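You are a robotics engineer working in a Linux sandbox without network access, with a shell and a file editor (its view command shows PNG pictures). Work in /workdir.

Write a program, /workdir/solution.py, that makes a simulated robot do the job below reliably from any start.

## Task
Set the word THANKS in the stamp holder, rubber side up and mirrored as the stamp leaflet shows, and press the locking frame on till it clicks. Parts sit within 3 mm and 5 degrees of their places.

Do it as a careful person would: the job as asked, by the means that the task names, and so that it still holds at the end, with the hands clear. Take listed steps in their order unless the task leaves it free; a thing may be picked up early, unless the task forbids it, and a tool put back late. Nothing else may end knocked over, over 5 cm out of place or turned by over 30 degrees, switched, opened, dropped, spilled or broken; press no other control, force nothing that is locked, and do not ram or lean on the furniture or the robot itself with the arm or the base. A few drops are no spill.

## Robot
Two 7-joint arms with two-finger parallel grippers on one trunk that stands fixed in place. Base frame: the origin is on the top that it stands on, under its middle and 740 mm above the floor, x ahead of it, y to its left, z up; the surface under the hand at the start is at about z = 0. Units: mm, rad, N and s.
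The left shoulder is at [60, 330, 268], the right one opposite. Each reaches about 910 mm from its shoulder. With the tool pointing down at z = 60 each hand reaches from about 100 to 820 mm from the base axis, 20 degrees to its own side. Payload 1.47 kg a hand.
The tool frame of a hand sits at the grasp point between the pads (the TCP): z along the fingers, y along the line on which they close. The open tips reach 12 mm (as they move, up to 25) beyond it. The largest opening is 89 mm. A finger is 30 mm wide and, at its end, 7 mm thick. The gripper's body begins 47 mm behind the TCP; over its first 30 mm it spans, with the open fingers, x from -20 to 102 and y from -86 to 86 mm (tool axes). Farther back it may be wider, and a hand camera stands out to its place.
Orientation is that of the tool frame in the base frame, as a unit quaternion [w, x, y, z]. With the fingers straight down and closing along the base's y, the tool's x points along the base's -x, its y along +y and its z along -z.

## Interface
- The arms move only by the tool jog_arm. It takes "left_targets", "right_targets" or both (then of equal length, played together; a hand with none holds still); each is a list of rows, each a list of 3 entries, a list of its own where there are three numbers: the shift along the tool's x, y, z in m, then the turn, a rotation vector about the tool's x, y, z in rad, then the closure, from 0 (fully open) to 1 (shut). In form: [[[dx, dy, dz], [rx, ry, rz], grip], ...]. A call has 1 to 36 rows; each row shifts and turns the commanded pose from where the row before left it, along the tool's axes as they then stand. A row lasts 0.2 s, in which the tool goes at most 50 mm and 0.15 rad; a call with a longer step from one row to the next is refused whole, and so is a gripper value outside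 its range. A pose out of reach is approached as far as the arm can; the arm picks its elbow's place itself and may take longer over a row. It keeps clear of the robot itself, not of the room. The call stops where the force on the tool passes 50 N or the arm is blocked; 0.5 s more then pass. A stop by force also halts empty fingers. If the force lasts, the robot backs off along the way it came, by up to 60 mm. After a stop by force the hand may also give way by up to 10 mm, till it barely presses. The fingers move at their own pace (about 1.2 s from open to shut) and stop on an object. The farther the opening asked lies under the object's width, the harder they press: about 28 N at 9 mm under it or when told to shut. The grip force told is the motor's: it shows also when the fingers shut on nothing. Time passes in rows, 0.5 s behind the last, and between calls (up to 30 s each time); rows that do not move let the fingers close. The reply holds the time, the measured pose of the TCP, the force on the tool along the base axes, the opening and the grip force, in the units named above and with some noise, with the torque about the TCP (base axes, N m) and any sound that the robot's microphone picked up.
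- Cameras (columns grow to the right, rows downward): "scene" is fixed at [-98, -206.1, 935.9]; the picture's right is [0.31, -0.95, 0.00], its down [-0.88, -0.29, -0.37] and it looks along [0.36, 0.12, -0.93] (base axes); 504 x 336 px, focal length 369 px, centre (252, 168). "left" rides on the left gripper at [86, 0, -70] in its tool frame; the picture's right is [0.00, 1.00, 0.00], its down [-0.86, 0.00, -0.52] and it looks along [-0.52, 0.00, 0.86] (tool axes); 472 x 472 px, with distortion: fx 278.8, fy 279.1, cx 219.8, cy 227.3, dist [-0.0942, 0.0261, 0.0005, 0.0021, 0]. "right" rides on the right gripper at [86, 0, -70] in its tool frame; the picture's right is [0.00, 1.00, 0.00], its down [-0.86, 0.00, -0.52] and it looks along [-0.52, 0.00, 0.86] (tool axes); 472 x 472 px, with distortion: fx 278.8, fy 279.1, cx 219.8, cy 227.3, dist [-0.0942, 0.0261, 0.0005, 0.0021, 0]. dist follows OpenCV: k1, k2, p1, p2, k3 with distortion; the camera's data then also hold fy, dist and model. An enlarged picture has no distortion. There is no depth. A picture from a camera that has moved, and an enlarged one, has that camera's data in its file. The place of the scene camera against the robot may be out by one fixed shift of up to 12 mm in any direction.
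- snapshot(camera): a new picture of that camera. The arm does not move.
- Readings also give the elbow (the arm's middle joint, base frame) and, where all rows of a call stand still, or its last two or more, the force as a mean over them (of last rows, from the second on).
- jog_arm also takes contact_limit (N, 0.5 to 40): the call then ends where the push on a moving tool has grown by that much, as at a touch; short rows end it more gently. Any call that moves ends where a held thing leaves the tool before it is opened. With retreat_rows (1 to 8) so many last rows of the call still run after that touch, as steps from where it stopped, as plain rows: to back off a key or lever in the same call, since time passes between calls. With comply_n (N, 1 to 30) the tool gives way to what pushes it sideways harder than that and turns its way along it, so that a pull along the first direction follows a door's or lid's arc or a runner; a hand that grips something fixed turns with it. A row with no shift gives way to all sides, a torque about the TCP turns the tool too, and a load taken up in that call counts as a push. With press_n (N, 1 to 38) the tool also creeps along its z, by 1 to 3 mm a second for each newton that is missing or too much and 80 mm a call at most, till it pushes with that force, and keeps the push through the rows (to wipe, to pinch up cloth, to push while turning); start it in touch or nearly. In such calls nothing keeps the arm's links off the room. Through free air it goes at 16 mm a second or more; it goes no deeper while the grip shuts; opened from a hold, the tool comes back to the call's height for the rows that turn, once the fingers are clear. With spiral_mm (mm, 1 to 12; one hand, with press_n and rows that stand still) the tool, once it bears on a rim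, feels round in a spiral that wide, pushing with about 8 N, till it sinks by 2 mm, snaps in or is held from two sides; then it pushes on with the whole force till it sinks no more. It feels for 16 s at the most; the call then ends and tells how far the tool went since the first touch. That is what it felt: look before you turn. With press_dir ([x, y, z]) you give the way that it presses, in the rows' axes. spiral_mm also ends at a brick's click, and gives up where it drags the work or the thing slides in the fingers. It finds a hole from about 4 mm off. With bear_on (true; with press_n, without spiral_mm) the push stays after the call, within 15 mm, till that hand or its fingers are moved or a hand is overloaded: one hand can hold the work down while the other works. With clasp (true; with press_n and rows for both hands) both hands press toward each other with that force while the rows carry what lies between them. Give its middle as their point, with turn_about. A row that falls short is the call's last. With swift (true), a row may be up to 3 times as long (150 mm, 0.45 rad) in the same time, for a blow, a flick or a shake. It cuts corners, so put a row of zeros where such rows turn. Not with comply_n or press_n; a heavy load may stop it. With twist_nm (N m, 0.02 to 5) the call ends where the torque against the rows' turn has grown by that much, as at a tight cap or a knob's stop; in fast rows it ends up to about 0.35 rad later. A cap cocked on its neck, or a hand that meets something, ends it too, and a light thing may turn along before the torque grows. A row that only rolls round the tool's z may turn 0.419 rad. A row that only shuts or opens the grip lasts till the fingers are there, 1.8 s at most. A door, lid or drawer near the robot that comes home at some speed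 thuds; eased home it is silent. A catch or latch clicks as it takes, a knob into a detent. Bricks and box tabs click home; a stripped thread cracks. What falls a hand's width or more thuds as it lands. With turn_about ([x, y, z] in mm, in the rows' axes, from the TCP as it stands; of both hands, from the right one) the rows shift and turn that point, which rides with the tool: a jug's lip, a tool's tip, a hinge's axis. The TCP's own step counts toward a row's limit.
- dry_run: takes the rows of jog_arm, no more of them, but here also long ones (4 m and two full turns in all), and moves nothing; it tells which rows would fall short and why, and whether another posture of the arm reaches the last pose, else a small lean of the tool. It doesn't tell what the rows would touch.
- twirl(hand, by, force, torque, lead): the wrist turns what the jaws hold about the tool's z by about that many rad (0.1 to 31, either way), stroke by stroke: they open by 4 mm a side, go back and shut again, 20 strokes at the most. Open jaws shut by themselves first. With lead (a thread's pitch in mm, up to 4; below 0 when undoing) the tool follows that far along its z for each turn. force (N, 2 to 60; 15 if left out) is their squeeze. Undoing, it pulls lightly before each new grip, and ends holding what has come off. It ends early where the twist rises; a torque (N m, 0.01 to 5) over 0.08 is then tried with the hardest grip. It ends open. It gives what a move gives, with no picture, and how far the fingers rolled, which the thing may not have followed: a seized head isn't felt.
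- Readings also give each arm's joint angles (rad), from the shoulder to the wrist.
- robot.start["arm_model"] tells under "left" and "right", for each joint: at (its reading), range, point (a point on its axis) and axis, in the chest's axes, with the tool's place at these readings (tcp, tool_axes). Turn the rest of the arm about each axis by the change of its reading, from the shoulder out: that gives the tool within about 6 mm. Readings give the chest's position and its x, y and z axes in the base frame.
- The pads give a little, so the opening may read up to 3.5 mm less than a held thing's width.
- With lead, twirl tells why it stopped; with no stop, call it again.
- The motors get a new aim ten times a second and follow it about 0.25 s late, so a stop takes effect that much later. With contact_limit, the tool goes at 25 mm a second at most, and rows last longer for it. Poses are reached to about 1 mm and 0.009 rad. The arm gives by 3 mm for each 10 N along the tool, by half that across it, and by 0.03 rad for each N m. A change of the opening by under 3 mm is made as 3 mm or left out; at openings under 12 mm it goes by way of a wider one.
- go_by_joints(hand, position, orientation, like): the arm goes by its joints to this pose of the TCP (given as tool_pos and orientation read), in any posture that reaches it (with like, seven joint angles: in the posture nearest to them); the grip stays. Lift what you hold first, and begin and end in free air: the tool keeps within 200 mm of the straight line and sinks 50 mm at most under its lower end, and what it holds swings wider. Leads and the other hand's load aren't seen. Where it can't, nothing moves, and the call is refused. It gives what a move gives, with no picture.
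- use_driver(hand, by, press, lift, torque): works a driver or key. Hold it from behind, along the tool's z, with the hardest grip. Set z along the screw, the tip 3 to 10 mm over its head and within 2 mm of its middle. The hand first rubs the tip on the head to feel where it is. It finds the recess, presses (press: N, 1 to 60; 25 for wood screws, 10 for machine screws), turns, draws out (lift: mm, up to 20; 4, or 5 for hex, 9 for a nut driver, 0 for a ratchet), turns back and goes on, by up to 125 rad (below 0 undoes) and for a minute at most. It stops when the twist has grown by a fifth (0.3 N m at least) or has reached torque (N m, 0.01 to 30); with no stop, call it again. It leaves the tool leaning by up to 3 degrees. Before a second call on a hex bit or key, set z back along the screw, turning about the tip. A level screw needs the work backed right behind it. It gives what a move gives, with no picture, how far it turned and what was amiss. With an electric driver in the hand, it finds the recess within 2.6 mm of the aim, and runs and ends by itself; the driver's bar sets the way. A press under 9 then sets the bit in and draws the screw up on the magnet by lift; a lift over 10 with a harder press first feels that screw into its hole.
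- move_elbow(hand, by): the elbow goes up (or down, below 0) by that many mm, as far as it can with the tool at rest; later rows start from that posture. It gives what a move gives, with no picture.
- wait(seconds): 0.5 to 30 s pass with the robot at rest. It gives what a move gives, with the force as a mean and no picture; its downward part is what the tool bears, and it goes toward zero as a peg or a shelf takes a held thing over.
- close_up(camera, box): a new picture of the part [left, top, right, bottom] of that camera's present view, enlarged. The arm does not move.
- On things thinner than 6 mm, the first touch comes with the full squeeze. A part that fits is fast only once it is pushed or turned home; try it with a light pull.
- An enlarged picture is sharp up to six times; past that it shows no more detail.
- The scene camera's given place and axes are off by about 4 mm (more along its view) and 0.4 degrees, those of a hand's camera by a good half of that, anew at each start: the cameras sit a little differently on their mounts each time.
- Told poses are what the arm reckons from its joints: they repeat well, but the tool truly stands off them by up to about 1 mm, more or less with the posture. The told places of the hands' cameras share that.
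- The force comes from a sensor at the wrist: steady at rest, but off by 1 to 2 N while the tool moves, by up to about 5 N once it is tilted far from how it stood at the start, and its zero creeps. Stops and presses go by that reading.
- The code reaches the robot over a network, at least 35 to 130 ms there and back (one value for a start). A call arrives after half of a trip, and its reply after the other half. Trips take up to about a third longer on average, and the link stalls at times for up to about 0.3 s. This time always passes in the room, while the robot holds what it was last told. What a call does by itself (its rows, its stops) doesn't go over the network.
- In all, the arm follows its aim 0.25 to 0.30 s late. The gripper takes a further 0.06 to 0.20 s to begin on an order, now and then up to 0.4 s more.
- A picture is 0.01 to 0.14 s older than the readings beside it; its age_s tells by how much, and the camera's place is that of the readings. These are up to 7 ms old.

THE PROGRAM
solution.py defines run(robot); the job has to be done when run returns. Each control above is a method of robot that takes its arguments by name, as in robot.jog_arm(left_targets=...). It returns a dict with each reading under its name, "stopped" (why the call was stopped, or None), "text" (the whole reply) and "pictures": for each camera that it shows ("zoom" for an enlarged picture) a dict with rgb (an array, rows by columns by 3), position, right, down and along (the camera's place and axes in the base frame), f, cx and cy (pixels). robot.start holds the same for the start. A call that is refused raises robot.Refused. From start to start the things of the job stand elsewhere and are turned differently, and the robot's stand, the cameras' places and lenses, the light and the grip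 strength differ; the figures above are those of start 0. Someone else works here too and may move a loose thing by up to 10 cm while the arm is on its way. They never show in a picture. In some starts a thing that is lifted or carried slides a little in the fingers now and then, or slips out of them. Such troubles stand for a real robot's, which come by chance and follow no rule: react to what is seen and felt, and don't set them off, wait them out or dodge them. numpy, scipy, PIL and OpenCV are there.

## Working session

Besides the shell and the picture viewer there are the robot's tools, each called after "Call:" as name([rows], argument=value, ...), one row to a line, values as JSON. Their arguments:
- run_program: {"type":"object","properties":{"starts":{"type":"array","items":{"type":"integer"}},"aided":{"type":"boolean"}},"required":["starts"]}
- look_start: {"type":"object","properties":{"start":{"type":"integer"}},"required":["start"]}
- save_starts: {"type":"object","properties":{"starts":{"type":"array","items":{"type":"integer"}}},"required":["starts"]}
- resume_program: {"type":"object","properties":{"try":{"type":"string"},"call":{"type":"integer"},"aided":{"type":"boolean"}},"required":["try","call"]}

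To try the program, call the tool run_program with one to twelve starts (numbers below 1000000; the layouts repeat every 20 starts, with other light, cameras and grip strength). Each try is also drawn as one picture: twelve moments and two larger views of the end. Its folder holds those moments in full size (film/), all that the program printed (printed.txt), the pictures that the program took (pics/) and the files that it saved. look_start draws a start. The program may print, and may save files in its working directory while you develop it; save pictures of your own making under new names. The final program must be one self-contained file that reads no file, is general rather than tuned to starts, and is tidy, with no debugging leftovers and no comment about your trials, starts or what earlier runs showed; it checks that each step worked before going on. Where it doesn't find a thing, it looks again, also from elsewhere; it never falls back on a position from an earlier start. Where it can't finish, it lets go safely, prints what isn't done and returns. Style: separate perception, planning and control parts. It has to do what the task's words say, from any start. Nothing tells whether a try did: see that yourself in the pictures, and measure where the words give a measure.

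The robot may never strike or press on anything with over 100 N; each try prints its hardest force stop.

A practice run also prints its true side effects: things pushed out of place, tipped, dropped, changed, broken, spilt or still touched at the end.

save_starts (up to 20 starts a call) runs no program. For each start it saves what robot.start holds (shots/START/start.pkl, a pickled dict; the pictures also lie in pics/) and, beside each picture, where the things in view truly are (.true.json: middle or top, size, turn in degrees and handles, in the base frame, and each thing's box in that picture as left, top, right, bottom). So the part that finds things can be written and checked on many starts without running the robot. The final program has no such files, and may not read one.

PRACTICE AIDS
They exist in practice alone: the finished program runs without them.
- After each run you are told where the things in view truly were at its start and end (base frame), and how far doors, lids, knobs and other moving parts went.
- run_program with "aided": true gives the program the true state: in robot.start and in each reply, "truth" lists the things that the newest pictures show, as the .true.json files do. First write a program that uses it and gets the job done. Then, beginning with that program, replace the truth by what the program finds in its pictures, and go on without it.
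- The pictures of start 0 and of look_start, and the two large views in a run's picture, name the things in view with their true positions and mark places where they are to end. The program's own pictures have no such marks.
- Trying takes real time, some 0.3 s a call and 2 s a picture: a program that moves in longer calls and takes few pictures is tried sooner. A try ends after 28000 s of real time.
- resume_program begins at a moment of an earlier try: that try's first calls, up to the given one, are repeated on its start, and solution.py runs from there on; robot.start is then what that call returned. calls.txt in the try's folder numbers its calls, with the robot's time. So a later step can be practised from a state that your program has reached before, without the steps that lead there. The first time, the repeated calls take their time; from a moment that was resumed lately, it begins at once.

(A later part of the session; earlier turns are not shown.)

```bash
cd /workdir; sed -n 1,420p dev/src/p5_plan.py
```

```text
# ======================================================================================
# Planning
# ======================================================================================

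DOWN = np.diag([1.0, -1.0, -1.0])
WIDEST, FINGER_HALF_WIDTH, FINGER_LENGTH = 89.0, 15.0, 37.0
WORKER, HELPER = 'right', 'left'
PRESS_OPENING = 25.0
CARRY_HEIGHTS = (105.0, 125.0, 160.0, 210.0, 280.0, 360.0)
# By how much the fingers open wider than a part, and what that costs.
SPARE_OPENINGS = ((14, 0), (9, 8))
MEETING_PLACE = np.array([345.0, 0.0, 330.0])
# How far fingertips that hook into a leaning frame may lean with it, the best first.
HOOK_LEANS = (35 * DEG, 25 * DEG, 15 * DEG, 5 * DEG)
# The cost of a place from which a peg has to be moved once more before it gets any further.
AWKWARD_PLACE = 60.0


def tool_axes(azimuth, tilt=0.0):
    """Fingers down, the camera's side toward an azimuth; a tilt lifts the camera."""
    return turn(Z * azimuth) @ DOWN @ turn(Y * tilt)


def lean_and_azimuth(axes):
    """A tool's orientation as a turn about the vertical followed by a lean away from it."""
    lean = unit(np.cross(-Z, axes[:, 2])) * angle_between(-Z, axes[:, 2])
    return lean, heading(turn(-lean) @ axes[:, 0])


def finger_reach(opening):
    return float(np.interp(opening, (38, 46, 67, WIDEST), (25, 23.2, 19.5, 12)))


def finger_boxes(opening):
    tip, half, wide = finger_reach(opening), opening / 2, FINGER_HALF_WIDTH
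    steps = ((7, 0, 8), (13, 8, FINGER_LENGTH), (24, FINGER_LENGTH, 62))
    return [Box((-wide, side * half, tip - near), (wide, side * (half + thick), tip - far))
            for side in (-1, 1) for thick, near, far in steps]


def finger_shade(tool, opening):
    """The room next to shut fingers, where their edges and those of a held part cannot be told apart."""
    half, wide = opening / 2, FINGER_HALF_WIDTH
    return [Box((-wide, side * (half - 2.3), -10), (wide, side * (half + 5), 24), tool) for side in (-1, 1)]


class ArmModel:
    """An arm's joints and the room that its hand takes."""

    # How far the joints stay from their ends: as a rule, and where nothing else helps.
    SPARE_ANGLE, LEAST_SPARE_ANGLE = 0.2, 0.06
    ELBOW_UP = np.array([0.0, -0.3, 0.0, 2.1, 0.0, 1.3, 0.0])

    def __init__(self, model, chest, mount):
        self.zero, self.range = np.array(model['at']), np.array(model['range'])
        self.points, self.axes = apply(chest, model['point']), np.array(model['axis']) @ chest[:3, :3].T
        self.tool = chest @ pose(np.transpose(model['tool_axes']), model['tcp'])
        self.shoulder = self.points[0]
        self.mount, self.spare_angle = mount, self.SPARE_ANGLE
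        self.body = [Box((-24, -64, -100), (27, 64, -45)), Box((-42, -52, -290), (42, 52, -100)),
                     Box((-66, -30, -125), (-36, 30, -83)), Box((20, -22, -105), (mount[0, 3], 22, -72)),
                     Box((-18, -18, -30), (18, 18, 5), mount)]

    def forward(self, joints):
        """The tool's pose, and a point on each joint's axis with that axis."""
        rotation, shift, points, axes = np.eye(3), np.zeros(3), [], []
        for angle, point, axis in zip(joints - self.zero, self.points, self.axes):
            points.append(rotation @ point + shift)
            axes.append(rotation @ axis)
            rotation = rotation @ turn(axis * angle)
            shift = points[-1] - rotation @ point
        return pose(rotation, shift) @ self.tool, np.array(points), np.array(axes)

    def solve(self, target, joints, elbow_lean=0.0):
        """Joint angles for a tool pose, reached from the given ones; or None."""
        joints = np.array(joints, float)
        for _ in range(25):
            tool, points, axes = self.forward(joints)
            miss = np.r_[(target[:3, 3] - tool[:3, 3]) / 300, turn_vector(target[:3, :3] @ tool[:3, :3].T),
                         0.15 * (elbow_lean - joints[2])]
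            slope = np.vstack([np.cross(axes, tool[:3, 3] - points).T / 300, axes.T, 0.15 * np.eye(7)[2]])
            step = np.linalg.solve(slope.T @ slope + 1e-3 * np.eye(7), slope.T @ miss)
            joints += step / max(1.0, np.abs(step).max() / 0.6)
            if np.abs(miss[:6]).max() < 0.01 and np.abs(step).max() < 0.05:
                return joints
        return None

    def strain(self, joints):
        """0 for an easy posture, rising toward a joint's end or a straight wrist, and infinite beyond."""
        if joints is None:
            return np.inf
        spare = min((joints - self.range[:, 0]).min(), (self.range[:, 1] - joints).min(), joints[5])
        if spare < self.spare_angle or joints[5] < self.SPARE_ANGLE:
            return np.inf
        return max(0.0, 0.6 - spare) + 10 * max(0.0, self.SPARE_ANGLE - spare)

    def posture(self, target):
        """Joint angles for a tool pose with the elbow up, or None."""
        seed = self.ELBOW_UP.copy()
        tool, _, axes = self.forward(seed)
        seed[0] += axes[0, 2] * wrap(heading(target[:3, 3] - self.shoulder) - heading(tool[:3, 3] - self.shoulder))
        tool, _, axes = self.forward(seed)
        seed[6] += axes[6, 2] * wrap(lean_and_azimuth(target[:3, :3])[1] - lean_and_azimuth(tool[:3, :3])[1])
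        joints = self.solve(target, seed)
        if joints is not None:
            joints[6] = wrap(joints[6])
        return joints

    def retreat(self, joints, goal):
        """Postures by which the hand goes about straight to a pose while the elbow comes up; the wrist doesn't roll.

        An upper arm that is twisted far round is first untwisted while it stands upright.
        """
        postures = [joints]
        if abs(joints[2]) > 1.4 and (upright := self.posture(self.forward(joints)[0])) is not None:
            upright[1], upright[3] = 0.0, upright[1] + upright[3]
            postures += [upright + joints[2] * np.array([-1, 0, 1, 0, 0, 0, 0]), upright]
        start, lean = self.forward(postures[-1])[0], postures[-1][2]
        for share in (0.25, 0.6, 1.0):
            if (posture := self.solve(blend(start, goal, share), postures[-1], (1 - share) * lean)) is not None:
                postures.append(posture)
        return [np.r_[posture[:6], np.clip(joints[6], -2.6, 2.6)] for posture in postures[1:]]

    @functools.lru_cache(maxsize=None)
    def skin(self, opening):
        """Points on the hand, and for each by how many grades it needs more room than a fingertip."""
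        fingers = np.vstack([box.skin(3 if box.pose[2, 3] > -15 else 7) for box in finger_boxes(opening)])
        body = np.vstack([box.skin(13) for box in self.body])
        return np.vstack([fingers, body]), np.repeat((0, 2), (len(fingers), len(body)))

    def limbs(self, joints):
        """Points around the elbow, the forearm and the wrist."""
        points = self.forward(joints)[1]
        middles = np.vstack([points[2], np.linspace(points[3], points[4], 7), points[6]])
        return (middles[:, None] + 60 * unit(np.array(list(itertools.product((-1, 0, 1), repeat=3))))).reshape(-1, 3)


class Relief:
    """The height of the obstacles over the table, swollen by each of several margins (its grades).

    The arms also keep away from the wall on the right and from the shelf over the table's far side.
    """

    SHELF_FRONT, SHELF_UNDERSIDE = 415, 555
    MARGINS = (1.5, 3, 5, 7.5, 10, 13)
    CORNER, SIZE = np.array([-100, -650]), np.array([800, 1300])

    def __init__(self, boxes, columns):
        heights = np.zeros(self.SIZE[::-1], np.float32)
        outlines = [(corners[:, 2].max(), corners[:, :2]) for corners in (box.corners() for box in boxes)]
        circle = np.array([turn(Z * angle)[:2, 0] for angle in np.arange(24) * np.pi / 12])
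        outlines += [(top, middle[:2] + radius * circle) for middle, radius, top in columns]
        for top, outline in sorted(outlines, key=lambda pair: pair[0]):
            cv2.fillConvexPoly(heights, cv2.convexHull(np.int32(np.round(16 * (outline - self.CORNER)))), top, shift=4)
        self.wall, self.layers, swollen = -590, [], 0
        for margin in self.MARGINS:
            size = 2 * (int(margin) - swollen) + 1
            heights = cv2.dilate(heights, cv2.getStructuringElement(cv2.MORPH_ELLIPSE, (size, size)))
            swollen = int(margin)
            self.layers.append(heights + margin)
        self.layers = np.array(self.layers)

    def clear(self, points, grades):
        in_shelf = (points[:, 0] > self.SHELF_FRONT) & (points[:, 2] > self.SHELF_UNDERSIDE)
        if in_shelf.any() or (points[:, 1] < self.wall).any():
            return False
        cells = np.clip(np.rint(points[:, :2] - self.CORNER).astype(int), 0, self.SIZE - 1)
        return bool((points[:, 2] >= self.layers[grades, cells[:, 1], cells[:, 0]]).all())

    def crowding(self, points, extra_grades):
        """0 where the points have ample room, more where they have little, and infinite where they have none."""
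        for grade, cost in enumerate((np.inf, 18.0, 10.0, 4.0)):
            if not self.clear(points, grade + extra_grades):
                return cost
        return 0.0


def cheapest_first(options, extra_cost):
    """Go through (cost, option) pairs by their cost plus an extra one, which is worked out only when needed."""
    heap = [(cost, index, False) for index, (cost, _) in enumerate(options)]
    heapq.heapify(heap)
    while heap:
        cost, index, complete = heapq.heappop(heap)
        if complete:
            yield options[index][1]
        elif np.isfinite(extra := extra_cost(options[index][1])):
            heapq.heappush(heap, (cost + extra, index, True))


@dataclass
class Grasp:
    """A way to take a part: the tool's pose in the part's frame, the width gripped and the opening before."""
    hand: str
    tool: np.ndarray
    width: float
    opening: float


def settled(peg):
    """Where a peg comes to rest when it is let go in this pose."""
    lean = angle_between(peg[:3, 2], Z)
    if lean > 30 * DEG:
        return peg
    return resting(turn(unit(np.cross(peg[:3, 2], Z)) * lean) @ peg[:3, :3], peg[:3, 3], lowest_of(peg))


def flat_frame(point, yaw, over, level=MAT_TOP):
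    """The frame lying on a level under a point, face up or turned over."""
    at = level_pose(*point[:2], level, yaw)
    return shifted(at, -Z * FRAME_TAB) @ FRAME_OVER if over else at


def downhill_across(frame):
    """The level direction from the frame's upper long side to its lower one."""
    return unit(frame[:3, 1] * (1, 1, 0)) * (-1 if frame[2, 1] > 0 else 1)


def squared(part_in_tool):
    """A part's pose in the tool once the fingers have shut on it and pushed it square and to their middle."""
    axes = part_in_tool[:3, :3]
    across = axes[:, np.abs(axes[1]).argmax()]
    across = across * np.sign(across[1])
    pads = pose(at=(0, 0, 20))
    result = pads @ pose(turn(unit(np.cross(across, Y)) * angle_between(across, Y))) @ inverse(pads) @ part_in_tool
    return shifted(result, -Y * middle_of(result)[1])


# Ways for the fingers to close on a peg, as tool axes in its frame: on its broad sides, its narrow sides or its ends.
BROAD_SIDES, NARROW_SIDES, ENDS = (0, 1), (2, 3), (4, 5)
PEG_HOLDS = [tool_axes(spin * DEG) for spin in (180, 0, 90, 270)] + [turn(X * roll * DEG) @ DOWN for roll in (90, -90)]


@functools.lru_cache(maxsize=None)
def peg_grips(hold, pitch):
    """The places for fingers that come to a peg from one direction, as (cost, tool pose, width).

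    The pitch is in degrees about the line on which they close. The cost grows as the pads cover less of the peg.
    """
    axes = PEG_HOLDS[hold] @ turn(Y * pitch * DEG)
    flat = np.abs(axes[:, 1]) < 0.5

    def face(half, low, high):
        ticks = [np.arange(a + 0.5, b) if spans else [0]
                 for spans, a, b in zip(flat, (-half[0], -half[1], low), (*half, high))]
        return (np.array(list(itertools.product(*ticks))) - PEG_MIDDLE * flat) @ axes

    foot, body = face(PEG_FOOT, 0, PEG_SHOULDER), face(PEG_BODY, PEG_SHOULDER, PEG_BODY_TOP)
    letter = face(PEG_LETTER, PEG_PAD_TOP, PEG_HEIGHT)
    grips = []
    for across, depth in itertools.product(np.arange(-22.5, 23, 3), np.arange(-11, 11, 2)):
        def covered(points, margin=0.0):
            between = np.abs(points[:, 0] - across) < FINGER_HALF_WIDTH + margin
            return (between & (points[:, 2] < depth + margin)).sum()

        if hold in ENDS:
            width, area = PEG_HEIGHT, 0.7 * covered(letter)
        elif hold in NARROW_SIDES:
            width, area = 2 * PEG_BODY[0], covered(foot) + covered(body)
        elif covered(foot, 3.0):
            width, area = 2 * PEG_FOOT[1], 0.6 * covered(foot)
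        else:
            width, area = 2 * PEG_BODY[1], covered(body)
        if area >= 50:
            at = PEG_MIDDLE + axes @ (across, 0, depth - finger_reach(width))
            grips.append((3000 / min(area, 320) + 0.1 * abs(across), pose(axes, at), width))
    return grips


class Planner:
    """Chooses grasps, places to set a peg down, and ways through the air."""

    BEYOND_VIEW = [Box((-100, 470, 0), (700, 650, 130)), Box((450, -650, 0), (700, -450, 110))]

    def __init__(self, scene, models):
        self.scene, self.models = scene, models
        self.columns = [(np.zeros(2), 36, 1000)] + [(model.shoulder, 52, 330) for model in models.values()]
        self.ruled_out = collections.defaultdict(list)
        self.laid_at = []
        self.arm_costs = {}

    def relief(self, without=(), slimmed=0):
        columns = [(middle, radius - slimmed, top) for middle, radius, top in self.columns]
        return Relief(self.BEYOND_VIEW + self.scene.solids(without), columns)

    def rule_out(self, hand, tool, distance, degrees):
        """Offer no more poses that are this near to one that failed."""
        self.ruled_out[hand].append((tool, distance, degrees))

    def widen_choice(self):
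        """Offer the poses that failed once more, and also ones near the joints' ends."""
        self.ruled_out.clear()
        self.arm_costs.clear()
        for model in self.models.values():
            model.spare_angle = model.LEAST_SPARE_ANGLE

    def is_ruled_out(self, hand, tool):
        return any(is_near(tool, *failed) for failed in self.ruled_out[hand])

    def hand_cost(self, hand, tool, opening, relief):
        points, grades = self.models[hand].skin(round(opening))
        return relief.crowding(apply(tool, points), grades)

    def arm_cost(self, hand, tool, relief):
        """What it costs the arm to hold its tool in a pose; poses that are much alike share one answer."""
        key = (hand, *np.round(tool[:3, :3].ravel() * 12), *np.round(tool[:3, 3] / 25))
        if key not in self.arm_costs:
            model = self.models[hand]
            joints = model.posture(tool)
            strain = model.strain(joints)
            possible = np.isfinite(strain) and relief.clear(model.limbs(joints), -1)
            self.arm_costs[key] = 30 * strain if possible else np.inf
        return self.arm_costs[key]

    def pose_cost(self, hand, tool, opening, relief):
        cost = np.inf if self.is_ruled_out(hand, tool) else self.hand_cost(hand, tool, opening, relief)
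        return cost if cost == np.inf else cost + self.arm_cost(hand, tool, relief)

    def best_grasps(self, options, part, relief, own_cost=lambda grasp: 0.0):
        """Of (cost, grasp) pairs, go through those for which the hand has room, the best first."""
        def extra_cost(grasp):
            cost, tool = own_cost(grasp), part @ grasp.tool
            if cost == np.inf or self.hand_cost(grasp.hand, tool, grasp.width, relief) == np.inf:
                return np.inf  # the fingers would shut on a neighbour as well
            return cost + self.pose_cost(grasp.hand, tool, grasp.opening, relief)

        return (grasp for grasp in cheapest_first(options, extra_cost)
                if not self.is_ruled_out(grasp.hand, part @ grasp.tool))

    def peg_grasps(self, letter, due):
        """Purposes and grasps for a loose peg, from those that finish it to those that only get it further."""
        peg = self.scene.loose[letter]
        if due and stands(peg):
            yield 'insert', self.grasps_for_pocket(letter, peg)
        for hand in (WORKER, HELPER):
            yield 'stand', self.grasps_for_moving(hand, letter, peg, upright=True)
            yield 'lay', self.grasps_for_moving(hand, letter, peg, upright=False)

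    def grasps_for_pocket(self, letter, peg):
        """Grasps with which a standing peg goes straight into its pocket, the best first.

        The fingers close across the row, and the camera looks at the pocket from the row's empty side.
        """
        options = [(cost + 0.4 * abs(pitch) + tight, Grasp(WORKER, tool, width, width + spare))
                   for hold in self.pocket_holds(letter) for pitch in range(-15, 26, 5)
                   for cost, tool, width in peg_grips(hold, pitch) for spare, tight in SPARE_OPENINGS
                   if width == 2 * PEG_BODY[1] and cost < 30]

        def own_cost(grasp):
            seen = self.foot_seen(grasp.tool)
            return 25 * (1 - seen) if seen >= 0.55 and self.room_in_row(letter, grasp.tool) >= 2.2 else np.inf

        yield from self.best_grasps(options, peg, self.relief([letter]), own_cost)

    def foot_seen(self, tool):
        """How much of a held peg's foot the camera sees past the fingers; it is what the peg is aimed by."""
        side = np.sign(tool[0, 0]) * PEG_FOOT[0]
        edge = apply(inverse(tool), np.linspace((side, PEG_FOOT[1], 0), (side, PEG_FOOT[1], PEG_SHOULDER), 12))
        edge[:, 1] = np.abs(edge[:, 1])
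        eye = self.models[WORKER].mount[:3, 3] * (1, 0, 1)
        return 1 - np.any([box.hides(edge, eye) for box in finger_boxes(2 * PEG_BODY[1])], axis=0).mean()

    def room_in_row(self, letter, tool):
        """The least gap from the fingers to the holder and the seated pegs, with the held peg in its pocket."""
        at = self.seated_pose(letter, tool) @ tool
        points, grades = self.models[WORKER].skin(round(2 * PEG_BODY[1]))
        points = apply(at, points[grades == 0])
        others = [self.scene.holder @ seat(other) for other in self.scene.seated]
        boxes = HOLDER.solids(self.scene.holder) + [PEG.solids(other)[1] for other in others]
        return min(box.distance(points).min() for box in boxes)

    @staticmethod
    def pocket_holds(letter):
        return BROAD_SIDES if letter in SAME_UPSIDE_DOWN else BROAD_SIDES[:1]

    def seated_pose(self, letter, tool):
        """A peg's pose in its pocket; one that reads the same upside down goes in the way that suits the grasp."""
        at = self.scene.holder @ seat(letter)
        return at @ HALF_TURN if letter in SAME_UPSIDE_DOWN and tool[0, 0] > 0 else at

    def grasps_for_moving(self, hand, letter, peg, upright):
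        """Grasps with which a peg can be moved to a free place, to stand or else to lie there, the best first."""
        relief, spots, options = self.relief([letter]), self.free_spots(letter), []
        points, grades = self.models[hand].skin(30)
        for hold, pitch in itertools.product(range(len(PEG_HOLDS)), range(-180, 180, 5)):
            axes = PEG_HOLDS[hold] @ turn(Y * pitch * DEG)
            rest = self.rest_for(axes, upright)
            turned = [peg[:3, :3] @ axes, rest @ axes]
            leans = [angle_between(option[:, 2], -Z) for option in turned]
            if max(abs(option[2, 1]) for option in turned) > 0.55 or max(leans) > 76 * DEG:
                continue
            sags = [(points @ option[2] - np.take(Relief.MARGINS, grades + 1)).min() for option in turned]
            ends = (shifted(peg, -Z * lowest_of(peg)), resting(rest, np.zeros(3), 0.0))
            effort = 12 * np.square(leans).sum() + 30 * abs(turned[0][2, 1])
            for cost, tool, width in peg_grips(hold, pitch):
                if min(at[2] @ tool[:, 3] + sag for at, sag in zip(ends, sags)) > 0:
                    options += [(cost + effort + tight, Grasp(hand, tool, width, width + spare))
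                                for spare, tight in SPARE_OPENINGS]
        misses = collections.Counter()
        for grasp in self.best_grasps(options, peg, relief):
            kind = tuple(np.round(grasp.tool[:3, :3].ravel(), 2))
            if misses[kind] < 2 and next(self.places(letter, grasp, upright, relief, spots), None) is not None:
                yield grasp
            else:
                misses[kind] += 1

    @staticmethod
    def rest_for(axes, upright):
        """How a peg that is held with these tool axes is let go, with the tool leaning least and no finger under it.

        An upright peg may be let go on an edge of its foot, from where it settles by itself.
        """
        if upright:
            lean = lean_and_azimuth(axes)[0]
            return turn(-unit(lean) * np.clip(np.linalg.norm(lean) - 30 * DEG, 0, 18 * DEG))
        rests = [lying @ turn(Z * roll) for lying in (ON_SIDE, ON_SHOULDER) for roll in (0, np.pi)]
        return min(rests, key=lambda rest: rest[2] @ axes[:, 2] + 3 * abs(rest[2] @ axes[:, 1]))

    def free_spots(self, letter):
```

```bash
cd /workdir; sed -n 420,710p dev/src/p5_plan.py
```

```text
    def free_spots(self, letter):
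        """Flat places with nothing near and well apart from each other, as (cost, point)."""
        grid = np.stack(np.meshgrid(np.arange(130, 460, 12), np.arange(-372, 375, 12), [0.0]), -1).reshape(-1, 3)
        levels = [self.scene.levels_under(grid + 24 * (turn(Z * a) @ X)) for a in np.arange(8) * np.pi / 4]
        grid[:, 2] = np.max(levels, axis=0)
        others = self.scene.solids([letter, BOARD]) + BOARD.solids(self.scene.board)[1:]
        free = np.min([box.distance(grid + 14 * Z) for box in others]
                      + [np.linalg.norm(grid[:, :2] - middle[:2], axis=1) - radius - 64
                         for middle, radius, _ in self.columns], axis=0)
        costs = 0.4 * np.maximum(0, 60 - free) + 0.04 * np.linalg.norm(grid[:, :2] - (270, -40), axis=1)
        for other, at in self.scene.loose.items():
            if other != letter and not stands(at):
                costs += 0.2 * np.maximum(0, 150 - np.linalg.norm(grid - middle_of(at), axis=1))
        costs[(np.ptp(levels, axis=0) > 0.5) | (grid[:, 2] > MAT_TOP + 1) | (free < 34)] = np.inf
        spots = []
        while np.isfinite(costs.min()):
            spots.append((costs.min(), grid[costs.argmin()]))
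            costs[np.linalg.norm(grid - spots[-1][1], axis=1) < 50] = np.inf
        return spots

    def places(self, letter, grasp, upright, relief=None, spots=None):
        """Poses in which a held peg can be let go and is then easy to take again, the best first."""
        relief, spots = relief or self.relief([letter]), spots or self.free_spots(letter)
        rest = resting(self.rest_for(grasp.tool[:3, :3], upright), np.zeros(3), 0.0)
        options = [(cost, level_pose(*point, yaw) @ rest) for cost, point in spots
                   for yaw in np.arange(0, 360, 20) * DEG if grasp.hand == WORKER or point[1] > 0]
        if upright:
            retakes = [inverse(rest) @ settled(rest) @ pose(PEG_HOLDS[hold], PEG_HOLDS[hold] @ (4.5, 0, -48))
                       for hold in self.pocket_holds(letter)]
        else:
            options = [(cost, at) for cost, at in options
                       if not any(is_near(at, other, 40, 30) for other in self.laid_at)]
            retakes = []
            for pitch in (-55, 60):
                axes = min((PEG_HOLDS[hold] @ turn(Y * pitch * DEG) for hold in BROAD_SIDES + NARROW_SIDES),
                           key=lambda option: rest[2, :3] @ option[:, 2])
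                retakes.append(pose(axes, 26 * Z + 6 * rest[2, :3] - 25 * axes[:, 2]))

        def extra_cost(at):
            cost = self.pose_cost(grasp.hand, at @ grasp.tool, grasp.width + 10, relief)
            if cost == np.inf:
                return cost
            return cost + min(AWKWARD_PLACE, *(self.pose_cost(WORKER, at @ tool, 34, relief) for tool in retakes))

        return (at for at in cheapest_first(options, extra_cost) if not self.is_ruled_out(grasp.hand, at @ grasp.tool))

    def frame_grasps(self, frame, due):
        """Purposes and grasps for the frame, from those that finish it to those that only get it further."""
        if lies_flat(frame) and frame[2, 2] < 0:
            yield 'flip', self.grasps_for_frame(HELPER, frame)
            yield 'flip', self.grasps_for_frame(WORKER, frame)
        else:
            yield 'insert' if due and lies_flat(frame) else 'lay', self.grasps_for_frame(WORKER, frame)
        yield 'drag', self.hooks_for_frame(frame)
        yield 'nudge', self.nudges_for_frame(frame)

    def grasps_for_frame(self, hand, frame):
        """Grasps across the frame's long sides, at best with the camera toward the end meant for the last letter."""
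        top, width = inverse(frame) @ face_up(frame), 2 * FRAME_HALF[1]
        spin = 0 if frame[:3, 0] @ self.scene.holder[:3, 0] < 0 else np.pi
        height = FRAME_TAB + finger_reach(width)
        options = [(0.4 * abs(along) + tight + 20 * turned + 6 * short,
                    Grasp(hand, top @ pose(tool_axes(spin + turned), (along, 0, height + short)), width, width + spare))
                   for along in range(-48, 49, 12) for spare, tight in SPARE_OPENINGS
                   for turned in (0, np.pi) for short in (0.3, 2.2)]
        if abs(frame[2, 1]) < np.sin(20 * DEG):
            yield from self.best_grasps(options, frame, self.relief([FRAME]))

    def hooks_for_frame(self, frame):
        """Places for shut fingertips in the frame's window, from where they can drag it away from what it touches."""
        top, relief = face_up(frame), self.relief([FRAME])
        roll = np.arctan2(top[2, 1], top[2, 2])
        for lean, depth, along, spin in itertools.product(HOOK_LEANS, (6.5, 4, 2.5), (0, 12, -12), (0, np.pi)):
            axes = top[:3, :3] @ turn(X * (np.clip(roll, -lean, lean) - roll))
            mouth = apply(top, (along, 0, FRAME_HEIGHT - 1))
            tool = pose(axes @ tool_axes(spin), mouth + axes[:, 2] * (finger_reach(0) + 1 - depth))
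            if not self.is_ruled_out(WORKER, tool) and np.isfinite(self.pose_cost(WORKER, shifted(tool, Z), 0, relief)):
                yield Grasp(WORKER, inverse(frame) @ tool, 0, 0)

    def drag_ends(self, frame):
        """Flat poses a short way to each side of the frame, as (room, pose); none would tip over the mat's edge."""
        scene, yaw = self.scene, heading(frame[:3, 0])
        mat, *rails = BOARD.solids(scene.board)
        for length in (-30, 30, -22, 22, -14, 14):
            spot = apply(frame, FRAME_MIDDLE) + turn(Z * yaw) @ (0, length, 0)
            inside = (BOARD_HALF - np.abs(apply(inverse(scene.board), spot)[:2])).min()
            if not 0 <= inside < 12:
                end = flat_frame(spot, yaw, frame[2, 2] < 0, MAT_TOP if inside > 0 else 0.0)
                obstacles = scene.solids([FRAME, BOARD]) + rails + ([] if inside > 0 else [mat])
                yield min(box.distance(apply(end, FRAME_SKIN)).min() for box in obstacles), end

    def drag(self, frame, tool):
        """Poses for a tool hooked into the frame that draw it flat, a short way to where it has the most room."""
        middle = apply(frame, FRAME_MIDDLE)
        _, end = max(self.drag_ends(frame), key=lambda option: option[0])
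        aside = unit((end[:3, 3] - middle) * (1, 1, 0))
        downhill = frame[:3, 1] * np.sign(frame[:3, 1] @ aside)
        tips = apply(face_up(end), ((inverse(frame) @ tool)[0, 3], 0, FRAME_HEIGHT - (6.5 if end[2, 2] > 0 else 4)))
        slid = shifted(tool, 12 * unit(aside + downhill))
        upright = pose(tool_axes(lean_and_azimuth(tool[:3, :3])[1]), tips + Z * finger_reach(0))
        return line(tool, slid, 4) + line(slid, upright, 4)

    def nudges_for_frame(self, frame):
        """Places for shut fingertips behind the upper edge of a leaning frame, from where they can push it off."""
        relief, away = self.relief([FRAME]), downhill_across(frame)
        edge = apply(frame, FRAME_MIDDLE) - frame[:3, 1] * np.sign(frame[:3, 1] @ away) * FRAME_HALF[1]
        for depth, spin in itertools.product((11, 8, 5, 2), (-90 * DEG, 90 * DEG)):
            tool = pose(tool_axes(heading(away) + spin), edge - 15 * away + Z * (finger_reach(0) - depth))
            cost = sum(self.pose_cost(WORKER, at, 0, relief) for at in [tool, *self.nudge(frame, tool)])
            if np.isfinite(cost):
                yield Grasp(WORKER, inverse(frame) @ tool, 0, 0)

    @staticmethod
    def nudge(frame, tool):
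        return line(tool, shifted(tool, 56 * downhill_across(frame)), 4)

    def frame_places(self, former, over):
        """Places on the mat where the frame can lie free, face up or turned over.

        The best ones are near its former pose and leave room for the fingers around the pegs that are lying.
        """
        scene = self.scene
        relief, skin = self.relief([FRAME]), Box((-92, -45, MAT_TOP + 8), (92, 45, MAT_TOP + 8.1)).skin(6)
        yaw = heading(scene.holder[:3, 0]) + np.pi * (former[:3, 0] @ scene.holder[:3, 0] < 0)
        spots = [apply(scene.board, (x, y, 0)) for x in range(-105, 106, 15) for y in range(-90, 91, 10)]
        lying = np.reshape([middle_of(peg) for peg in scene.loose.values() if not stands(peg)], (-1, 3))

        def cost(spot):
            taken = Box((-FRAME_HALF[0], -FRAME_HALF[1], 0), (*FRAME_HALF, 50), level_pose(*spot[:2], 0, yaw))
            return np.linalg.norm(spot - former[:3, 3]) + 10 * np.maximum(0, 60 - taken.distance(lying)).sum()

        for spot in sorted(spots, key=cost):
            if relief.clear(apply(level_pose(*spot[:2], 0, yaw), skin), 0):
                yield flat_frame(spot, yaw, over)
                yield flat_frame(spot, yaw + np.pi, over)

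    def meeting(self, giver, frame_in_tool):
        """The poses of two hands that face each other in the air, the second about to take the frame from the first."""
        across = -np.sign(self.models[giver].shoulder[1]) * Y
        giving = pose(np.stack([Z, np.cross(across, Z), across], 1), MEETING_PLACE - 25 * across)
        middle = apply(frame_in_tool, FRAME_MIDDLE)
        aside = 48 * (1 if middle[0] > 0 else -1)
        ahead = middle[2] + finger_reach(2 * FRAME_HALF[1]) - 6
        return giving, giving @ pose(turn(X * np.pi), (aside, middle[1], ahead))

    def router(self, hand, opening, load):
        return Router(self.models[hand], self.relief(slimmed=12), opening, load)

    def neighbours(self, letter):
        """The loose parts that may keep the fingers from a peg, the nearest first."""
        scene, gaps = self.scene, {}
        middle = middle_of(scene.loose[letter])
        for other, at in scene.loose.items():
            if other != letter and (distance := np.linalg.norm(middle_of(at) - middle)) < 170:
                gaps[other] = distance
        if scene.frame is not None and next(self.frame_places(scene.frame, False), None) is not None:
            if (distance := min(box.distance(middle) for box in FRAME.solids(scene.frame))) < 45:
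                gaps[FRAME] = distance + 15
        return sorted(gaps, key=gaps.get)


@dataclass(eq=False)
class Stop:
    """A pose on an arm's way, with the posture there; the arm gets to it by its joints or else in a straight line."""
    pose: np.ndarray
    joints: np.ndarray
    by_joints: bool = False


class Router:
    """Finds ways through the air for a hand with what it holds, but none with a leg like a declined one."""

    # Places in free air by which an arm may go, with y counted toward its own side.
    HUBS = ((260, -40, 200), (250, 140, 220), (250, 260, 330), (270, 420, 230), (170, 560, 300))
    TABLE_MIDDLE = np.array([270.0, 0.0, 0.0])
    OVER_ALL_PARTS, NEAR_OTHER_ARM = 210.0, 280.0

    def __init__(self, model, relief, opening, load):
        self.model, self.relief = model, relief
        self.points, self.loaded = np.vstack([model.skin(round(opening))[0], load]), len(load) > 0
        self.declined = []

    def hand_has_room(self, tool):
        return self.relief.clear(apply(tool, self.points), -1)

    def has_room(self, joints):
        return self.hand_has_room(self.model.forward(joints)[0]) and self.relief.clear(self.model.limbs(joints), 0)

    def is_new(self, stops):
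        return all(np.abs(np.subtract((start.joints, end.joints), leg)).max() > 0.2
                   for start, end in zip(stops, stops[1:]) for leg in self.declined)

    def can_slide(self, start, end):
        return all(map(self.hand_has_room, line(start, end, 12)))

    def can_swing(self, start, end):
        count = 2 + int(np.abs(end.joints - start.joints).max() / 0.04)
        return self.is_new([start, end]) and all(map(self.has_room, np.linspace(start.joints, end.joints, count)))

    def swing_cost(self, start, end):
        """A hand that holds something had better roll while it points down."""
        turns = np.abs(end.joints - start.joints)
        lean = sum(angle_between(stop.pose[:3, 2], -Z) for stop in (start, end))
        return 0.5 + turns.max() + self.loaded * lean * turns[6]

    def ramps(self, at, posture_at, leaving):
        """Ways from a pose straight up, and perhaps on toward the table's middle, to where the arm has room to swing.

        Each comes with its cost. A hand may leave a place where it has too little room, but not arrive there; as a
        last resort it leaves on a slant.
        """
        other_shoulder = self.model.shoulder * (1, -1, 1)
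        for height in sorted({max(at[2, 3], height) for height in CARRY_HEIGHTS}):
            top = Stop(lifted_to(at, height), posture_at(lifted_to(at, height)))
            if top.joints is None or not (leaving or np.isfinite(self.model.strain(top.joints))):
                continue
            cramped = not self.has_room(top.joints)
            inward = (self.TABLE_MIDDLE - top.pose[:3, 3]) * (1, 1, 0)
            ramps = [] if cramped else [(0.5, [top])]
            for share in (0.5, 1.0) if leaving or not cramped else ():
                end = shifted(top.pose, share * inward)
                end = Stop(end, self.model.solve(end, top.joints, top.joints[2]))
                if np.isinf(self.model.strain(end.joints)) or not self.has_room(end.joints):
                    continue
                if (height >= self.OVER_ALL_PARTS) if cramped else self.can_slide(top.pose, end.pose):
                    ramps.append((1.0, [top, end]))
                if leaving and self.can_slide(at, end.pose):
                    ramps.append((4.0, [end]))
            for cost, ramp in ramps:
                near = np.linalg.norm((ramp[-1].pose[:3, 3] - other_shoulder)[:2]) < self.NEAR_OTHER_ARM
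                yield cost + 0.005 * (height + gap(top.pose, ramp[-1].pose)[0]) + 3 * near, ramp

    def hubs(self, rolls):
        outward = np.sign(self.model.shoulder[1])
        postures = [self.model.posture(pose(tool_axes(-outward), (x, outward * y, z))) for x, y, z in self.HUBS]
        rolled = [np.r_[joints[:6], roll] for joints in postures if joints is not None for roll in rolls]
        return [Stop(self.model.forward(joints)[0], joints, True) for joints in rolled if self.has_room(joints)]

    def route(self, tool, joints, goal):
        """The shortest way from where the arm is to a pose over a goal, as a list of stops; or None."""
        model, here = self.model, Stop(tool, joints)
        # An elbow that is near the wall already has to be able to leave from there.
        self.relief.wall = min(self.relief.wall, model.limbs(joints)[:, 1].min() - 10)
        starts = [(cost, [here, *ramp])
                  for cost, ramp in self.ramps(tool, lambda at: model.solve(at, joints, joints[2]), True)]
        ends = [(cost, [Stop(ramp[-1].pose, ramp[-1].joints, True), *ramp[-2::-1]])
                for cost, ramp in self.ramps(goal, model.posture, False)]
        if not ends:
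            return None
        onward = [(0.0, [hub]) for hub in self.hubs((joints[6], ends[0][1][0].joints[6]))]
        onward += [(cost, stops) for cost, stops in ends if self.is_new(stops)]
        order, reached = itertools.count(), set()
        heap = sorted((cost, next(order), [], stops) for cost, stops in starts if self.is_new(stops))
        while heap:
            cost, _, before, stops = heapq.heappop(heap)
            if stops[-1] in reached or before and not self.can_swing(before[-1], stops[0]):
                continue
            if any(stops is end for _, end in ends):
                return before + stops
            reached.add(stops[-1])
            for extra, following in onward:
                total = cost + self.swing_cost(stops[-1], following[0]) + extra
                heapq.heappush(heap, (total, next(order), before + stops, following))
        return None

    def legs(self, route, count):
        """For each leg of a route, poses that the tool passes; no more than so many in all."""
        turns = [np.abs(end.joints - start.joints).max() * end.by_joints for start, end in zip(route, route[1:])]
        step = max(0.2, sum(turns) / (count - len(turns)))
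        legs = []
        for start, end, angle in zip(route, route[1:], turns):
            between = np.linspace(start.joints, end.joints, 2 + int(angle / step))[1:-1]
            legs.append([self.model.forward(joints)[0] for joints in between] + [end.pose])
        return legs


ROW_SHIFT, ROW_TURN = 36.0, 0.125


def line(start, end, step=ROW_SHIFT):
    """Poses from a start to an end, in steps that fit a row each."""
    distance, angle = gap(start, end)
    count = int(np.ceil(max(distance / step, angle / ROW_TURN) - 1e-6))
    return [blend(start, end, (index + 1) / count) for index in range(count)]


def lifted_to(at, height):
    return shifted(at, Z * max(0.0, height - at[2, 3]))
```

```bash
cd /workdir; sed -n 1,400p dev/src/p7_job.py
```

```text
# ======================================================================================
# The job
# ======================================================================================

class Hand:
    """An arm, its camera and what it holds."""

    def __init__(self, link, side):
        self.side = side
        self.arm = Arm(link, side)
        self.camera = Camera(self.arm, link.readings['pictures'][side])
        chest = pose(np.transpose(link.readings['chest axes']), link.readings['chest position'])
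        self.model = ArmModel(link.readings['arm_model'][side], chest, self.camera.mount)
        self.outward = np.sign(self.model.shoulder[1])
        self.parked = False
        self.holding = self.purpose = self.taken_from = self.part_in_tool = self.part_in_camera = None

    @property
    def shape(self):
        return FRAME if self.holding is FRAME else PEG

    @property
    def part(self):
        return self.arm.tool @ self.part_in_tool

    def tool_for(self, part):
        return part @ inverse(self.part_in_tool)

    def grip(self, name, part, purpose):
        """Take note that the fingers have shut on a part in a pose."""
        self.holding, self.purpose, self.taken_from = name, purpose, part
        self.part_in_tool, self.part_in_camera = squared(inverse(self.arm.tool) @ part), None

    def load(self):
        """Points on what the hand holds, in the tool's frame."""
        boxes = [] if self.holding is None else self.shape.solids(self.part_in_tool)
        return np.vstack([np.zeros((0, 3))] + [box.skin(8) for box in boxes])

    def feel(self):
        """Notice if the fingers have lost what they held."""
        self.arm.rest()
        if self.arm.opening < 12:
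            self.holding = None


class Job:
    # The camera's place, the point that it looks at, and by how many degrees it is turned about the vertical.
    VIEWPOINTS = [((185, -70, 470), (385, -10, 0), 0), ((200, 60, 400), (350, 140, 0), 0),
                  ((200, -200, 400), (385, -240, 0), 0), ((280, 170, 300), (370, 300, 0), 0),
                  ((190, 0, 360), (140, 0, 0), -60)]
    # For each of four sides from which to look at a point: azimuths and tilts to try, in degrees.
    SIDES = [((125, 31), (125, 15), (100, 10)), ((40, 0), (25, 12)), ((-45, 10), (-30, 0)), ((-130, 15), (-110, 5))]
    PARKING = {WORKER: pose(tool_axes(120 * DEG), (330, -450, 250)), HELPER: pose(tool_axes(0), (-160, 760, 280))}
    DITHER = [(0, 0), (0, 0), (0.5, 0), (-0.5, 0), (0, 0.5), (0, -0.5)]
    HOVER = 55.0
    STEPS_PER_PART, MISHAPS_IN_A_ROW = 50, 8

    def __init__(self, robot):
        self.link = Link(robot)
        self.hands = {side: Hand(self.link, side) for side in (WORKER, HELPER)}
        self.worker = self.hands[WORKER]
        self.scene = Scene()
        self.planner = Planner(self.scene, {side: hand.model for side, hand in self.hands.items()})
        self.moved_aside, self.mishaps = set(), 0
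        self.word_checked = self.locked = False

    # ---- Moving about

    def park(self, hand):
        if not hand.parked and not self.go(hand, self.PARKING[hand.side]):
            raise Mishap(f'the {hand.side} arm found no way to its parking place')
        hand.parked = True

    def go(self, hand, goal, then=()):
        """Go up, across and down to a pose from which further ones are in reach; False if there is no such way."""
        arm = hand.arm
        if np.isinf(hand.model.strain(hand.model.posture(goal))) or not all(map(arm.has_posture_for, [*then, goal])):
            return False
        router = self.planner.router(hand.side, arm.opening, hand.load())
        while len(router.declined) < 10 and (route := router.route(arm.tool, arm.joints, goal)):
            leg = self.drive(hand, route, router.legs(route, arm.ROWS_PER_CALL))
            if leg is not None:
                note('  leg declined', leg, [(s.by_joints, s.pose[:3, 3].round()) for s in route])  # DEV
                router.declined.append((route[leg].joints, route[leg + 1].joints))
            elif arm.reaches([goal, *then]):
                arm.travel(goal)
                return True
            else:
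                break
        note('no route', hand.side, goal[:3, 3], arm.joints); dump('route', vars(self.scene), hand.side, arm.tool, arm.joints, goal, arm.opening, hand.load())  # DEV
        return False

    def drive(self, hand, route, legs):
        """Take a route if a dry run finds it clear; returns the index of a leg that the robot declines, or None."""
        arm = hand.arm
        blocked = arm.first_blocked([at for leg in legs for at in leg])
        if blocked is not None:
            return [index for index, leg in enumerate(legs) for _ in leg][blocked]
        hand.parked = False
        for index, stop in enumerate(route[1:]):
            if not stop.by_joints:
                arm.travel(stop.pose)
            elif not arm.swing(stop.pose, stop.joints):
                return index
        return None

    def bring_in(self, hand):
        """Make room for a hand, and get its camera ready."""
        for other in self.hands.values():
            if other is not hand:
                self.park(other)
        if hand.camera.mount_fix is None and self.scene.holder is not None:
            self.calibrate(hand)

    def back_off(self):
        """Draw both hands back from the shelf, and raise the elbows."""
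        for hand in self.hands.values():
            arm = hand.arm
            goal = lifted_to(shifted(arm.tool, X * min(0.0, 290 - arm.tool[0, 3])), 290)
            for joints in hand.model.retreat(arm.joints, goal):
                arm.swing(hand.model.forward(joints)[0], joints)

    # ---- Looking

    def viewpoints(self):
        """Take the working hand from one viewpoint over the table to the next; with each mishap they shift a little."""
        hand = self.worker
        self.bring_in(hand)
        if hand.holding is None:
            hand.arm.set_opening(WIDEST)
        shift = min(8 * self.mishaps, 30) * turn(Z * 2.4 * self.mishaps) @ X
        for position, point, spin in self.VIEWPOINTS:
            tool = hand.camera.tool_for(position + shift, np.subtract(point, position), turn(Z * spin * DEG) @ Y)
            if self.go(hand, tool):
                hand.arm.rest()
                yield hand.camera

    def survey(self):
        """Look anew for all that is not in a hand, from as many viewpoints as it takes."""
        scene = self.scene
        held = {hand.holding for hand in self.hands.values()}
        missing = {BOARD, LEAFLET, HOLDER, FRAME, *WORD} - scene.seated - held
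        if self.worker.camera.mount_fix is not None and scene.leaflet is not None:
            missing -= {BOARD, LEAFLET}
        sightings = {}
        for camera in self.viewpoints():
            missing -= self.find_furniture(camera, missing)
            if missing & {BOARD, LEAFLET, HOLDER}:
                continue
            if camera.mount_fix is None:
                self.calibrate(self.worker)
                scene.leaflet = None
                return self.survey()
            for letter, fit in self.find_pegs(camera, missing):
                if fit.support > sightings.get(letter, 0.0):
                    sightings[letter], scene.loose[letter] = fit.support, fit.pose
            missing -= {letter for letter, support in sightings.items() if support > SURE_PEG}
            note('survey', {k: middle_of(v).round() for k, v in scene.loose.items()}, scene.holder[:3, 3], len(missing))  # DEV
            if not missing:
                break
        for letter in missing & set(scene.loose) - set(sightings):
            del scene.loose[letter]
        if FRAME in missing and scene.holder is not None:
            self.seek_frame()
        if missing & {BOARD, LEAFLET} or HOLDER in missing and not scene.frame_hides_holder():
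            raise Mishap('the board, the leaflet or the holder was not found')

    def circle(self, hand, point, height):
        """Take a hand's camera to four sides of a point, one after the other."""
        hand.arm.set_opening(WIDEST)
        ahead = heading(point - hand.model.shoulder)
        for side in self.SIDES:
            turns = (tool_axes(ahead - hand.outward * azimuth * DEG, tilt * DEG) for azimuth, tilt in side)
            if any(self.go(hand, hand.camera.tool_facing(point, axes, height)) for axes in turns):
                hand.arm.rest()
                yield hand.camera

    def seek_frame(self):
        """Look from all sides for a frame that does not lie face up on the mat."""
        scene = self.scene
        scene.frame = None
        for along in (0, 180, -180) if self.worker.holding is None else ():
            centre = apply(scene.board, (along, 20, MAT_TOP))
            views = [camera.look() for camera in self.circle(self.worker, centre, 260)]
            dump('fallen', [pack(view) for view in views], centre, vars(scene), self.link.readings.get('truth'))  # DEV
            if len(views) > 1 and (fit := find_fallen_frame(views, centre, scene)):
                scene.frame = fit.pose
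                return

    def find_furniture(self, camera, wanted):
        """Look for the larger ones of the wanted things, and return those found."""
        scene, view, found = self.scene, camera.look(), set()
        if BOARD in wanted:
            if (board := find_board(view, (280, 0))) is None:
                return found
            scene.board = board
            camera.balance = camera.balance * white_balance(view, board)
            found.add(BOARD)
        if LEAFLET in wanted and (leaflet := find_leaflet(view, scene.board)) is not None:
            scene.leaflet = leaflet
            found.add(LEAFLET)
        if HOLDER in wanted:
            for guess in (scene.holder, find_bar(view, holder_pattern(scene.seated), HOLDER_HEIGHT, scene.board)):
                if guess is not None and self.refit_holder([camera.look(guess[:3, 3], 110)], guess, (), ROUGHLY_LEVEL):
                    found.add(HOLDER)
                    break
        if FRAME in wanted:
            for guess in (scene.frame, find_bar(view, PATTERNS[FRAME], FRAME_HEIGHT, scene.board)):
                if guess is not None and self.refit_frame([camera.look(guess[:3, 3], 110)], guess, 0.8):
                    found.add(FRAME)
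                    break
        return found

    def refit_holder(self, views, guess, blockers=(), freedom=NEAR_LEVEL):
        """Fit the holder near a guess, by its own edges or by the heads of the full row; False if it is not there."""
        scene = self.scene
        guess = on_mat(guess)
        pegs = [box for letter in scene.seated for box in PEG.solids(guess @ seat(letter), 1.5)]
        options = [(HOLDER, [*blockers, *pegs, *scene.blockers([HOLDER, BOARD, *scene.seated])], 0.78, 60)]
        if len(scene.seated) == len(WORD):
            options.append((ROW, blockers, 0.62, 200))
        for shape, hiding, least_support, least_count in options:
            fit = track(views, shape, guess, hiding, freedom, least_support + 0.14)
            for view in views[:1 + (shape is ROW)]: snap(view, [(shape, fit.pose)], hiding)  # DEV
            note('holder', shape is ROW, fit.pose[:3, 3], turn_vector(fit.pose) / DEG, round(fit.support, 2), fit.count)  # DEV
            if fit.support > least_support and fit.count > least_count:
                scene.holder = fit.pose
                return True
        return False

    def refit_frame(self, views, guess, least_support):
        """Fit the frame near a guess; False if it is not there."""
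        scene, blockers = self.scene, self.scene.blockers([FRAME])
        fit = track(views, FRAME, guess, blockers, ROUGHLY_LEVEL if lies_flat(guess) else ANY_WAY, least_support + 0.1)
        snap(views[0], [(FRAME, fit.pose)], blockers); note('frame', apply(fit.pose, FRAME_MIDDLE), fit.pose[:3, 2], round(fit.support, 2), fit.count, round(scene.frame_gap(fit.pose), 1))  # DEV
        if fit.support > least_support and fit.count > 200 and abs(scene.frame_gap(fit.pose)) < 3.5:
            scene.frame = fit.pose
            return True
        return False

    def find_pegs(self, camera, wanted):
        """Look for the wanted pegs; gives a letter with a fit for each sighting, till there is a sure one."""
        scene = self.scene
        letters = [letter for letter in WORD if letter in wanted]
        tiles = [camera.look((x, y, 0), 145) for x in (100, 370) for y in (-300, -100, 100, 300) if letters]
        for tile in tiles:
            tile.blockers += LEAFLET.solids(scene.leaflet)

        def on_table(points):
            return (points[:, 0] > -60) & (points[:, 0] < 560) & (np.abs(points[:, 1]) < 460)

        def unlikeliness(spot):
            """Wood looks much like some of the paints, so spots on the holder come last."""
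            return HOLDER.solids(scene.holder)[0].distance(spot[1]) < 4, -spot[0]

        for letter in letters:
            spots = [spot for tile in tiles for spot in paint_spots(tile, letter, 22, on_table)]
            tried = []
            for _, point in sorted(spots, key=unlikeliness):
                if len(tried) < 12 and all(np.linalg.norm(point - other) > 20 for other in tried):
                    tried.append(point)
                    view = camera.look(point, 48)
                    dump('peg', pack(view), letter, point, vars(scene))  # DEV
                    if fit := find_peg(view, letter, point, scene):
                        yield letter, fit
                        if fit.support > SURE_PEG:
                            break

    def calibrate(self, hand):
        """Find how a hand's camera truly sits on its mount, by looking at the holder from four sides."""
        scene, camera, tools, views, fits = self.scene, hand.camera, [], [], []
        top = apply(scene.holder, (0, 0, HOLDER_HEIGHT))
        for _ in self.circle(hand, top, 200):
            view = camera.look(top, 100)
            view.blockers += scene.blockers([HOLDER, BOARD])
            fit = track([view], HOLDER, scene.holder, freedom=ROUGHLY_LEVEL)
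            note('calib', fit.pose[:3, 3], fit.support)  # DEV
            if fit.support > 0.7:
                tools.append(hand.arm.tool)
                views.append(view)
                fits.append(fit)
        if len(views) < 3:
            raise Mishap(f'the {hand.side} camera did not see the holder from enough sides')
        hand.arm.offset = told_offset(tools, views)
        camera.mount_fix, holder = solve_mount(views, fits)
        note('offset', hand.arm.offset, [apply(inverse(shifted(t, hand.arm.offset)), v.told[:3, 3]) for t, v in zip(tools, views)])  # DEV
        note('mount', camera.mount_fix[:3, 3], turn_vector(camera.mount_fix) / DEG, holder[:3, 3])  # DEV
        scene.holder = on_mat(holder)
        camera.balance = camera.balance * white_balance(camera.look(), scene.board)

    # ---- Taking and setting down

    def hover(self, grasps, part):
        """Bring a hand over the first of some grasps that the arm can reach, and return that grasp."""
        for grasp in itertools.islice(grasps, 200):
            hand, tool = self.hands[grasp.hand], part @ grasp.tool
            self.bring_in(hand)
            above = shifted(tool, Z * self.HOVER)
            if abs(hand.arm.opening - grasp.opening) > 3:
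                hand.arm.set_opening(grasp.opening)
            near = is_near(hand.arm.tool, above, 25, 20) and hand.arm.reaches([above, tool])
            if near and not hand.arm.move(above) or self.go(hand, above, then=[tool]):
                hand.arm.rest()
                return grasp
            note('  out of reach', grasp.hand, tool[:3, 3], tool[:3, 2])  # DEV
            self.planner.rule_out(grasp.hand, tool, 5, 3)
        return None

    def hover_for(self, choices, part):
        """Of (purpose, grasps) pairs, the first purpose for which a hand gets over the part, with that grasp."""
        for purpose, grasps in choices:
            if grasp := self.hover(grasps, part):
                return purpose, grasp
        return None, None

    def take(self, name, grasp, part, purpose):
        """Come down on a part from above, grip it and lift it; a grasp that the arm falls short of is given up."""
        hand, tool = self.hands[grasp.hand], part @ grasp.tool
        arm = hand.arm
        arm.travel(shifted(tool, Z * 42))
        if arm.move(tool, 5, contact_limit=5):
            self.planner.rule_out(grasp.hand, tool, 12, 9)
            raise Mishap('the fingers met something on their way down')
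        if not is_near(arm.tool, tool, 3.5, 3):
            note('  fell short', gap(arm.tool, tool))  # DEV
            self.planner.rule_out(grasp.hand, tool, 5, 3)
            return arm.rise(tool[2, 3] + self.HOVER - arm.tool[2, 3])
        arm.set_opening(0)
        if not -4.5 < arm.opening - grasp.width < 3.5:
            shut_to = arm.opening
            arm.set_opening(max(grasp.opening, shut_to + 8))
            raise Mishap(f'the fingers shut to {shut_to} mm')
        hand.grip(name, part, purpose)
        if name is FRAME:
            self.scene.frame = None
        else:
            del self.scene.loose[name]
        arm.rise(self.HOVER)
        self.check_hold(hand)

    def check_hold(self, hand):
        """See how the held part lies in the fingers now; returns the views taken of it."""
        hand.feel()
        if hand.holding is None:
            raise Mishap('the part slipped out of the fingers')
        tool, blockers = hand.arm.tool, self.scene.blockers([BOARD])
        if hand.holding is FRAME:
            shape, toward_camera = FRAME, np.sign(hand.part_in_tool[0, 0])
            views = [hand.camera.look(apply(hand.part, (toward_camera * x, 0, FRAME_HEIGHT)), 42) for x in (55, -20)]
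        else:
            shape, blockers = LETTERED[hand.holding], blockers + finger_shade(tool, hand.arm.opening)
            views = [hand.camera.look(middle_of(hand.part), 30)]
        expected = hand.part if hand.part_in_camera is None else views[0].pose @ hand.part_in_camera
        fit = find_held(views, shape, tool, inverse(tool) @ expected, blockers)
        if shape is not FRAME and turned_round(views[0], hand.holding, fit.pose):
            fit = find_held(views, shape, tool, inverse(tool) @ fit.pose @ HALF_TURN, blockers)
        for view in views: snap(view, [(shape, fit.pose)], blockers)  # DEV
        dump('held', [pack(v) for v in views], 'F' if hand.holding is FRAME else hand.holding, tool, inverse(tool) @ expected, vars(self.scene), fit.pose)  # DEV
        note('held', apply(inverse(tool), fit.pose[:3, 3]) - apply(inverse(tool), expected[:3, 3]), turn_vector(inverse(tool) @ fit.pose @ inverse(expected) @ tool) / DEG, round(fit.support, 2), fit.count)  # DEV
        if fit.support < 0.55:
            hand.purpose = 'drop'
            raise Mishap('the held part does not lie in the fingers as it should')
        hand.part_in_tool, hand.part_in_camera = inverse(tool) @ fit.pose, inverse(views[0].pose) @ fit.pose
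        return views

    def let_go(self, hand):
        hand.arm.set_opening(hand.arm.opening + 10)
        hand.holding = None
        hand.arm.rise(self.HOVER)
        hand.arm.rest()

    def lower_and_let_go(self, hand, tool):
        """Bring the tool straight down toward a pose till the held part touches something, and let go."""
        arm = hand.arm
        arm.travel(shifted(tool, Z * 40))
        touched = (arm.move(shifted(tool, Z * 6), 5, contact_limit=5)
                   or arm.move(shifted(tool, -Z * 12), 2, contact_limit=4))
        if not touched and arm.tool[2, 3] > tool[2, 3] + 3:
            self.planner.rule_out(hand.side, tool, 12, 9)
            raise Mishap('the arm fell short of the place where it was to let go')
        self.let_go(hand)

    def set_down(self, hand):
        """Put the held part down on a free place: a peg as its grasp was meant for, the frame where it came from."""
        name, arm = hand.holding, hand.arm
        self.bring_in(hand)
        if name is FRAME:
            places = self.planner.frame_places(hand.taken_from, over=hand.part_in_tool[2, 2] > 0)
        else:
            grasp = Grasp(hand.side, inverse(hand.part_in_tool), arm.opening, arm.opening + 10)
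            kinds = (False, True) if hand.purpose == 'lay' else (True, False)
            places = itertools.chain.from_iterable(self.planner.places(name, grasp, upright) for upright in kinds)
        for place in itertools.islice(places, 60):
            tool = hand.tool_for(place)
            if self.go(hand, shifted(tool, Z * 45), then=[tool]):
                break
            self.planner.rule_out(hand.side, tool, 12, 9)
        else:
```

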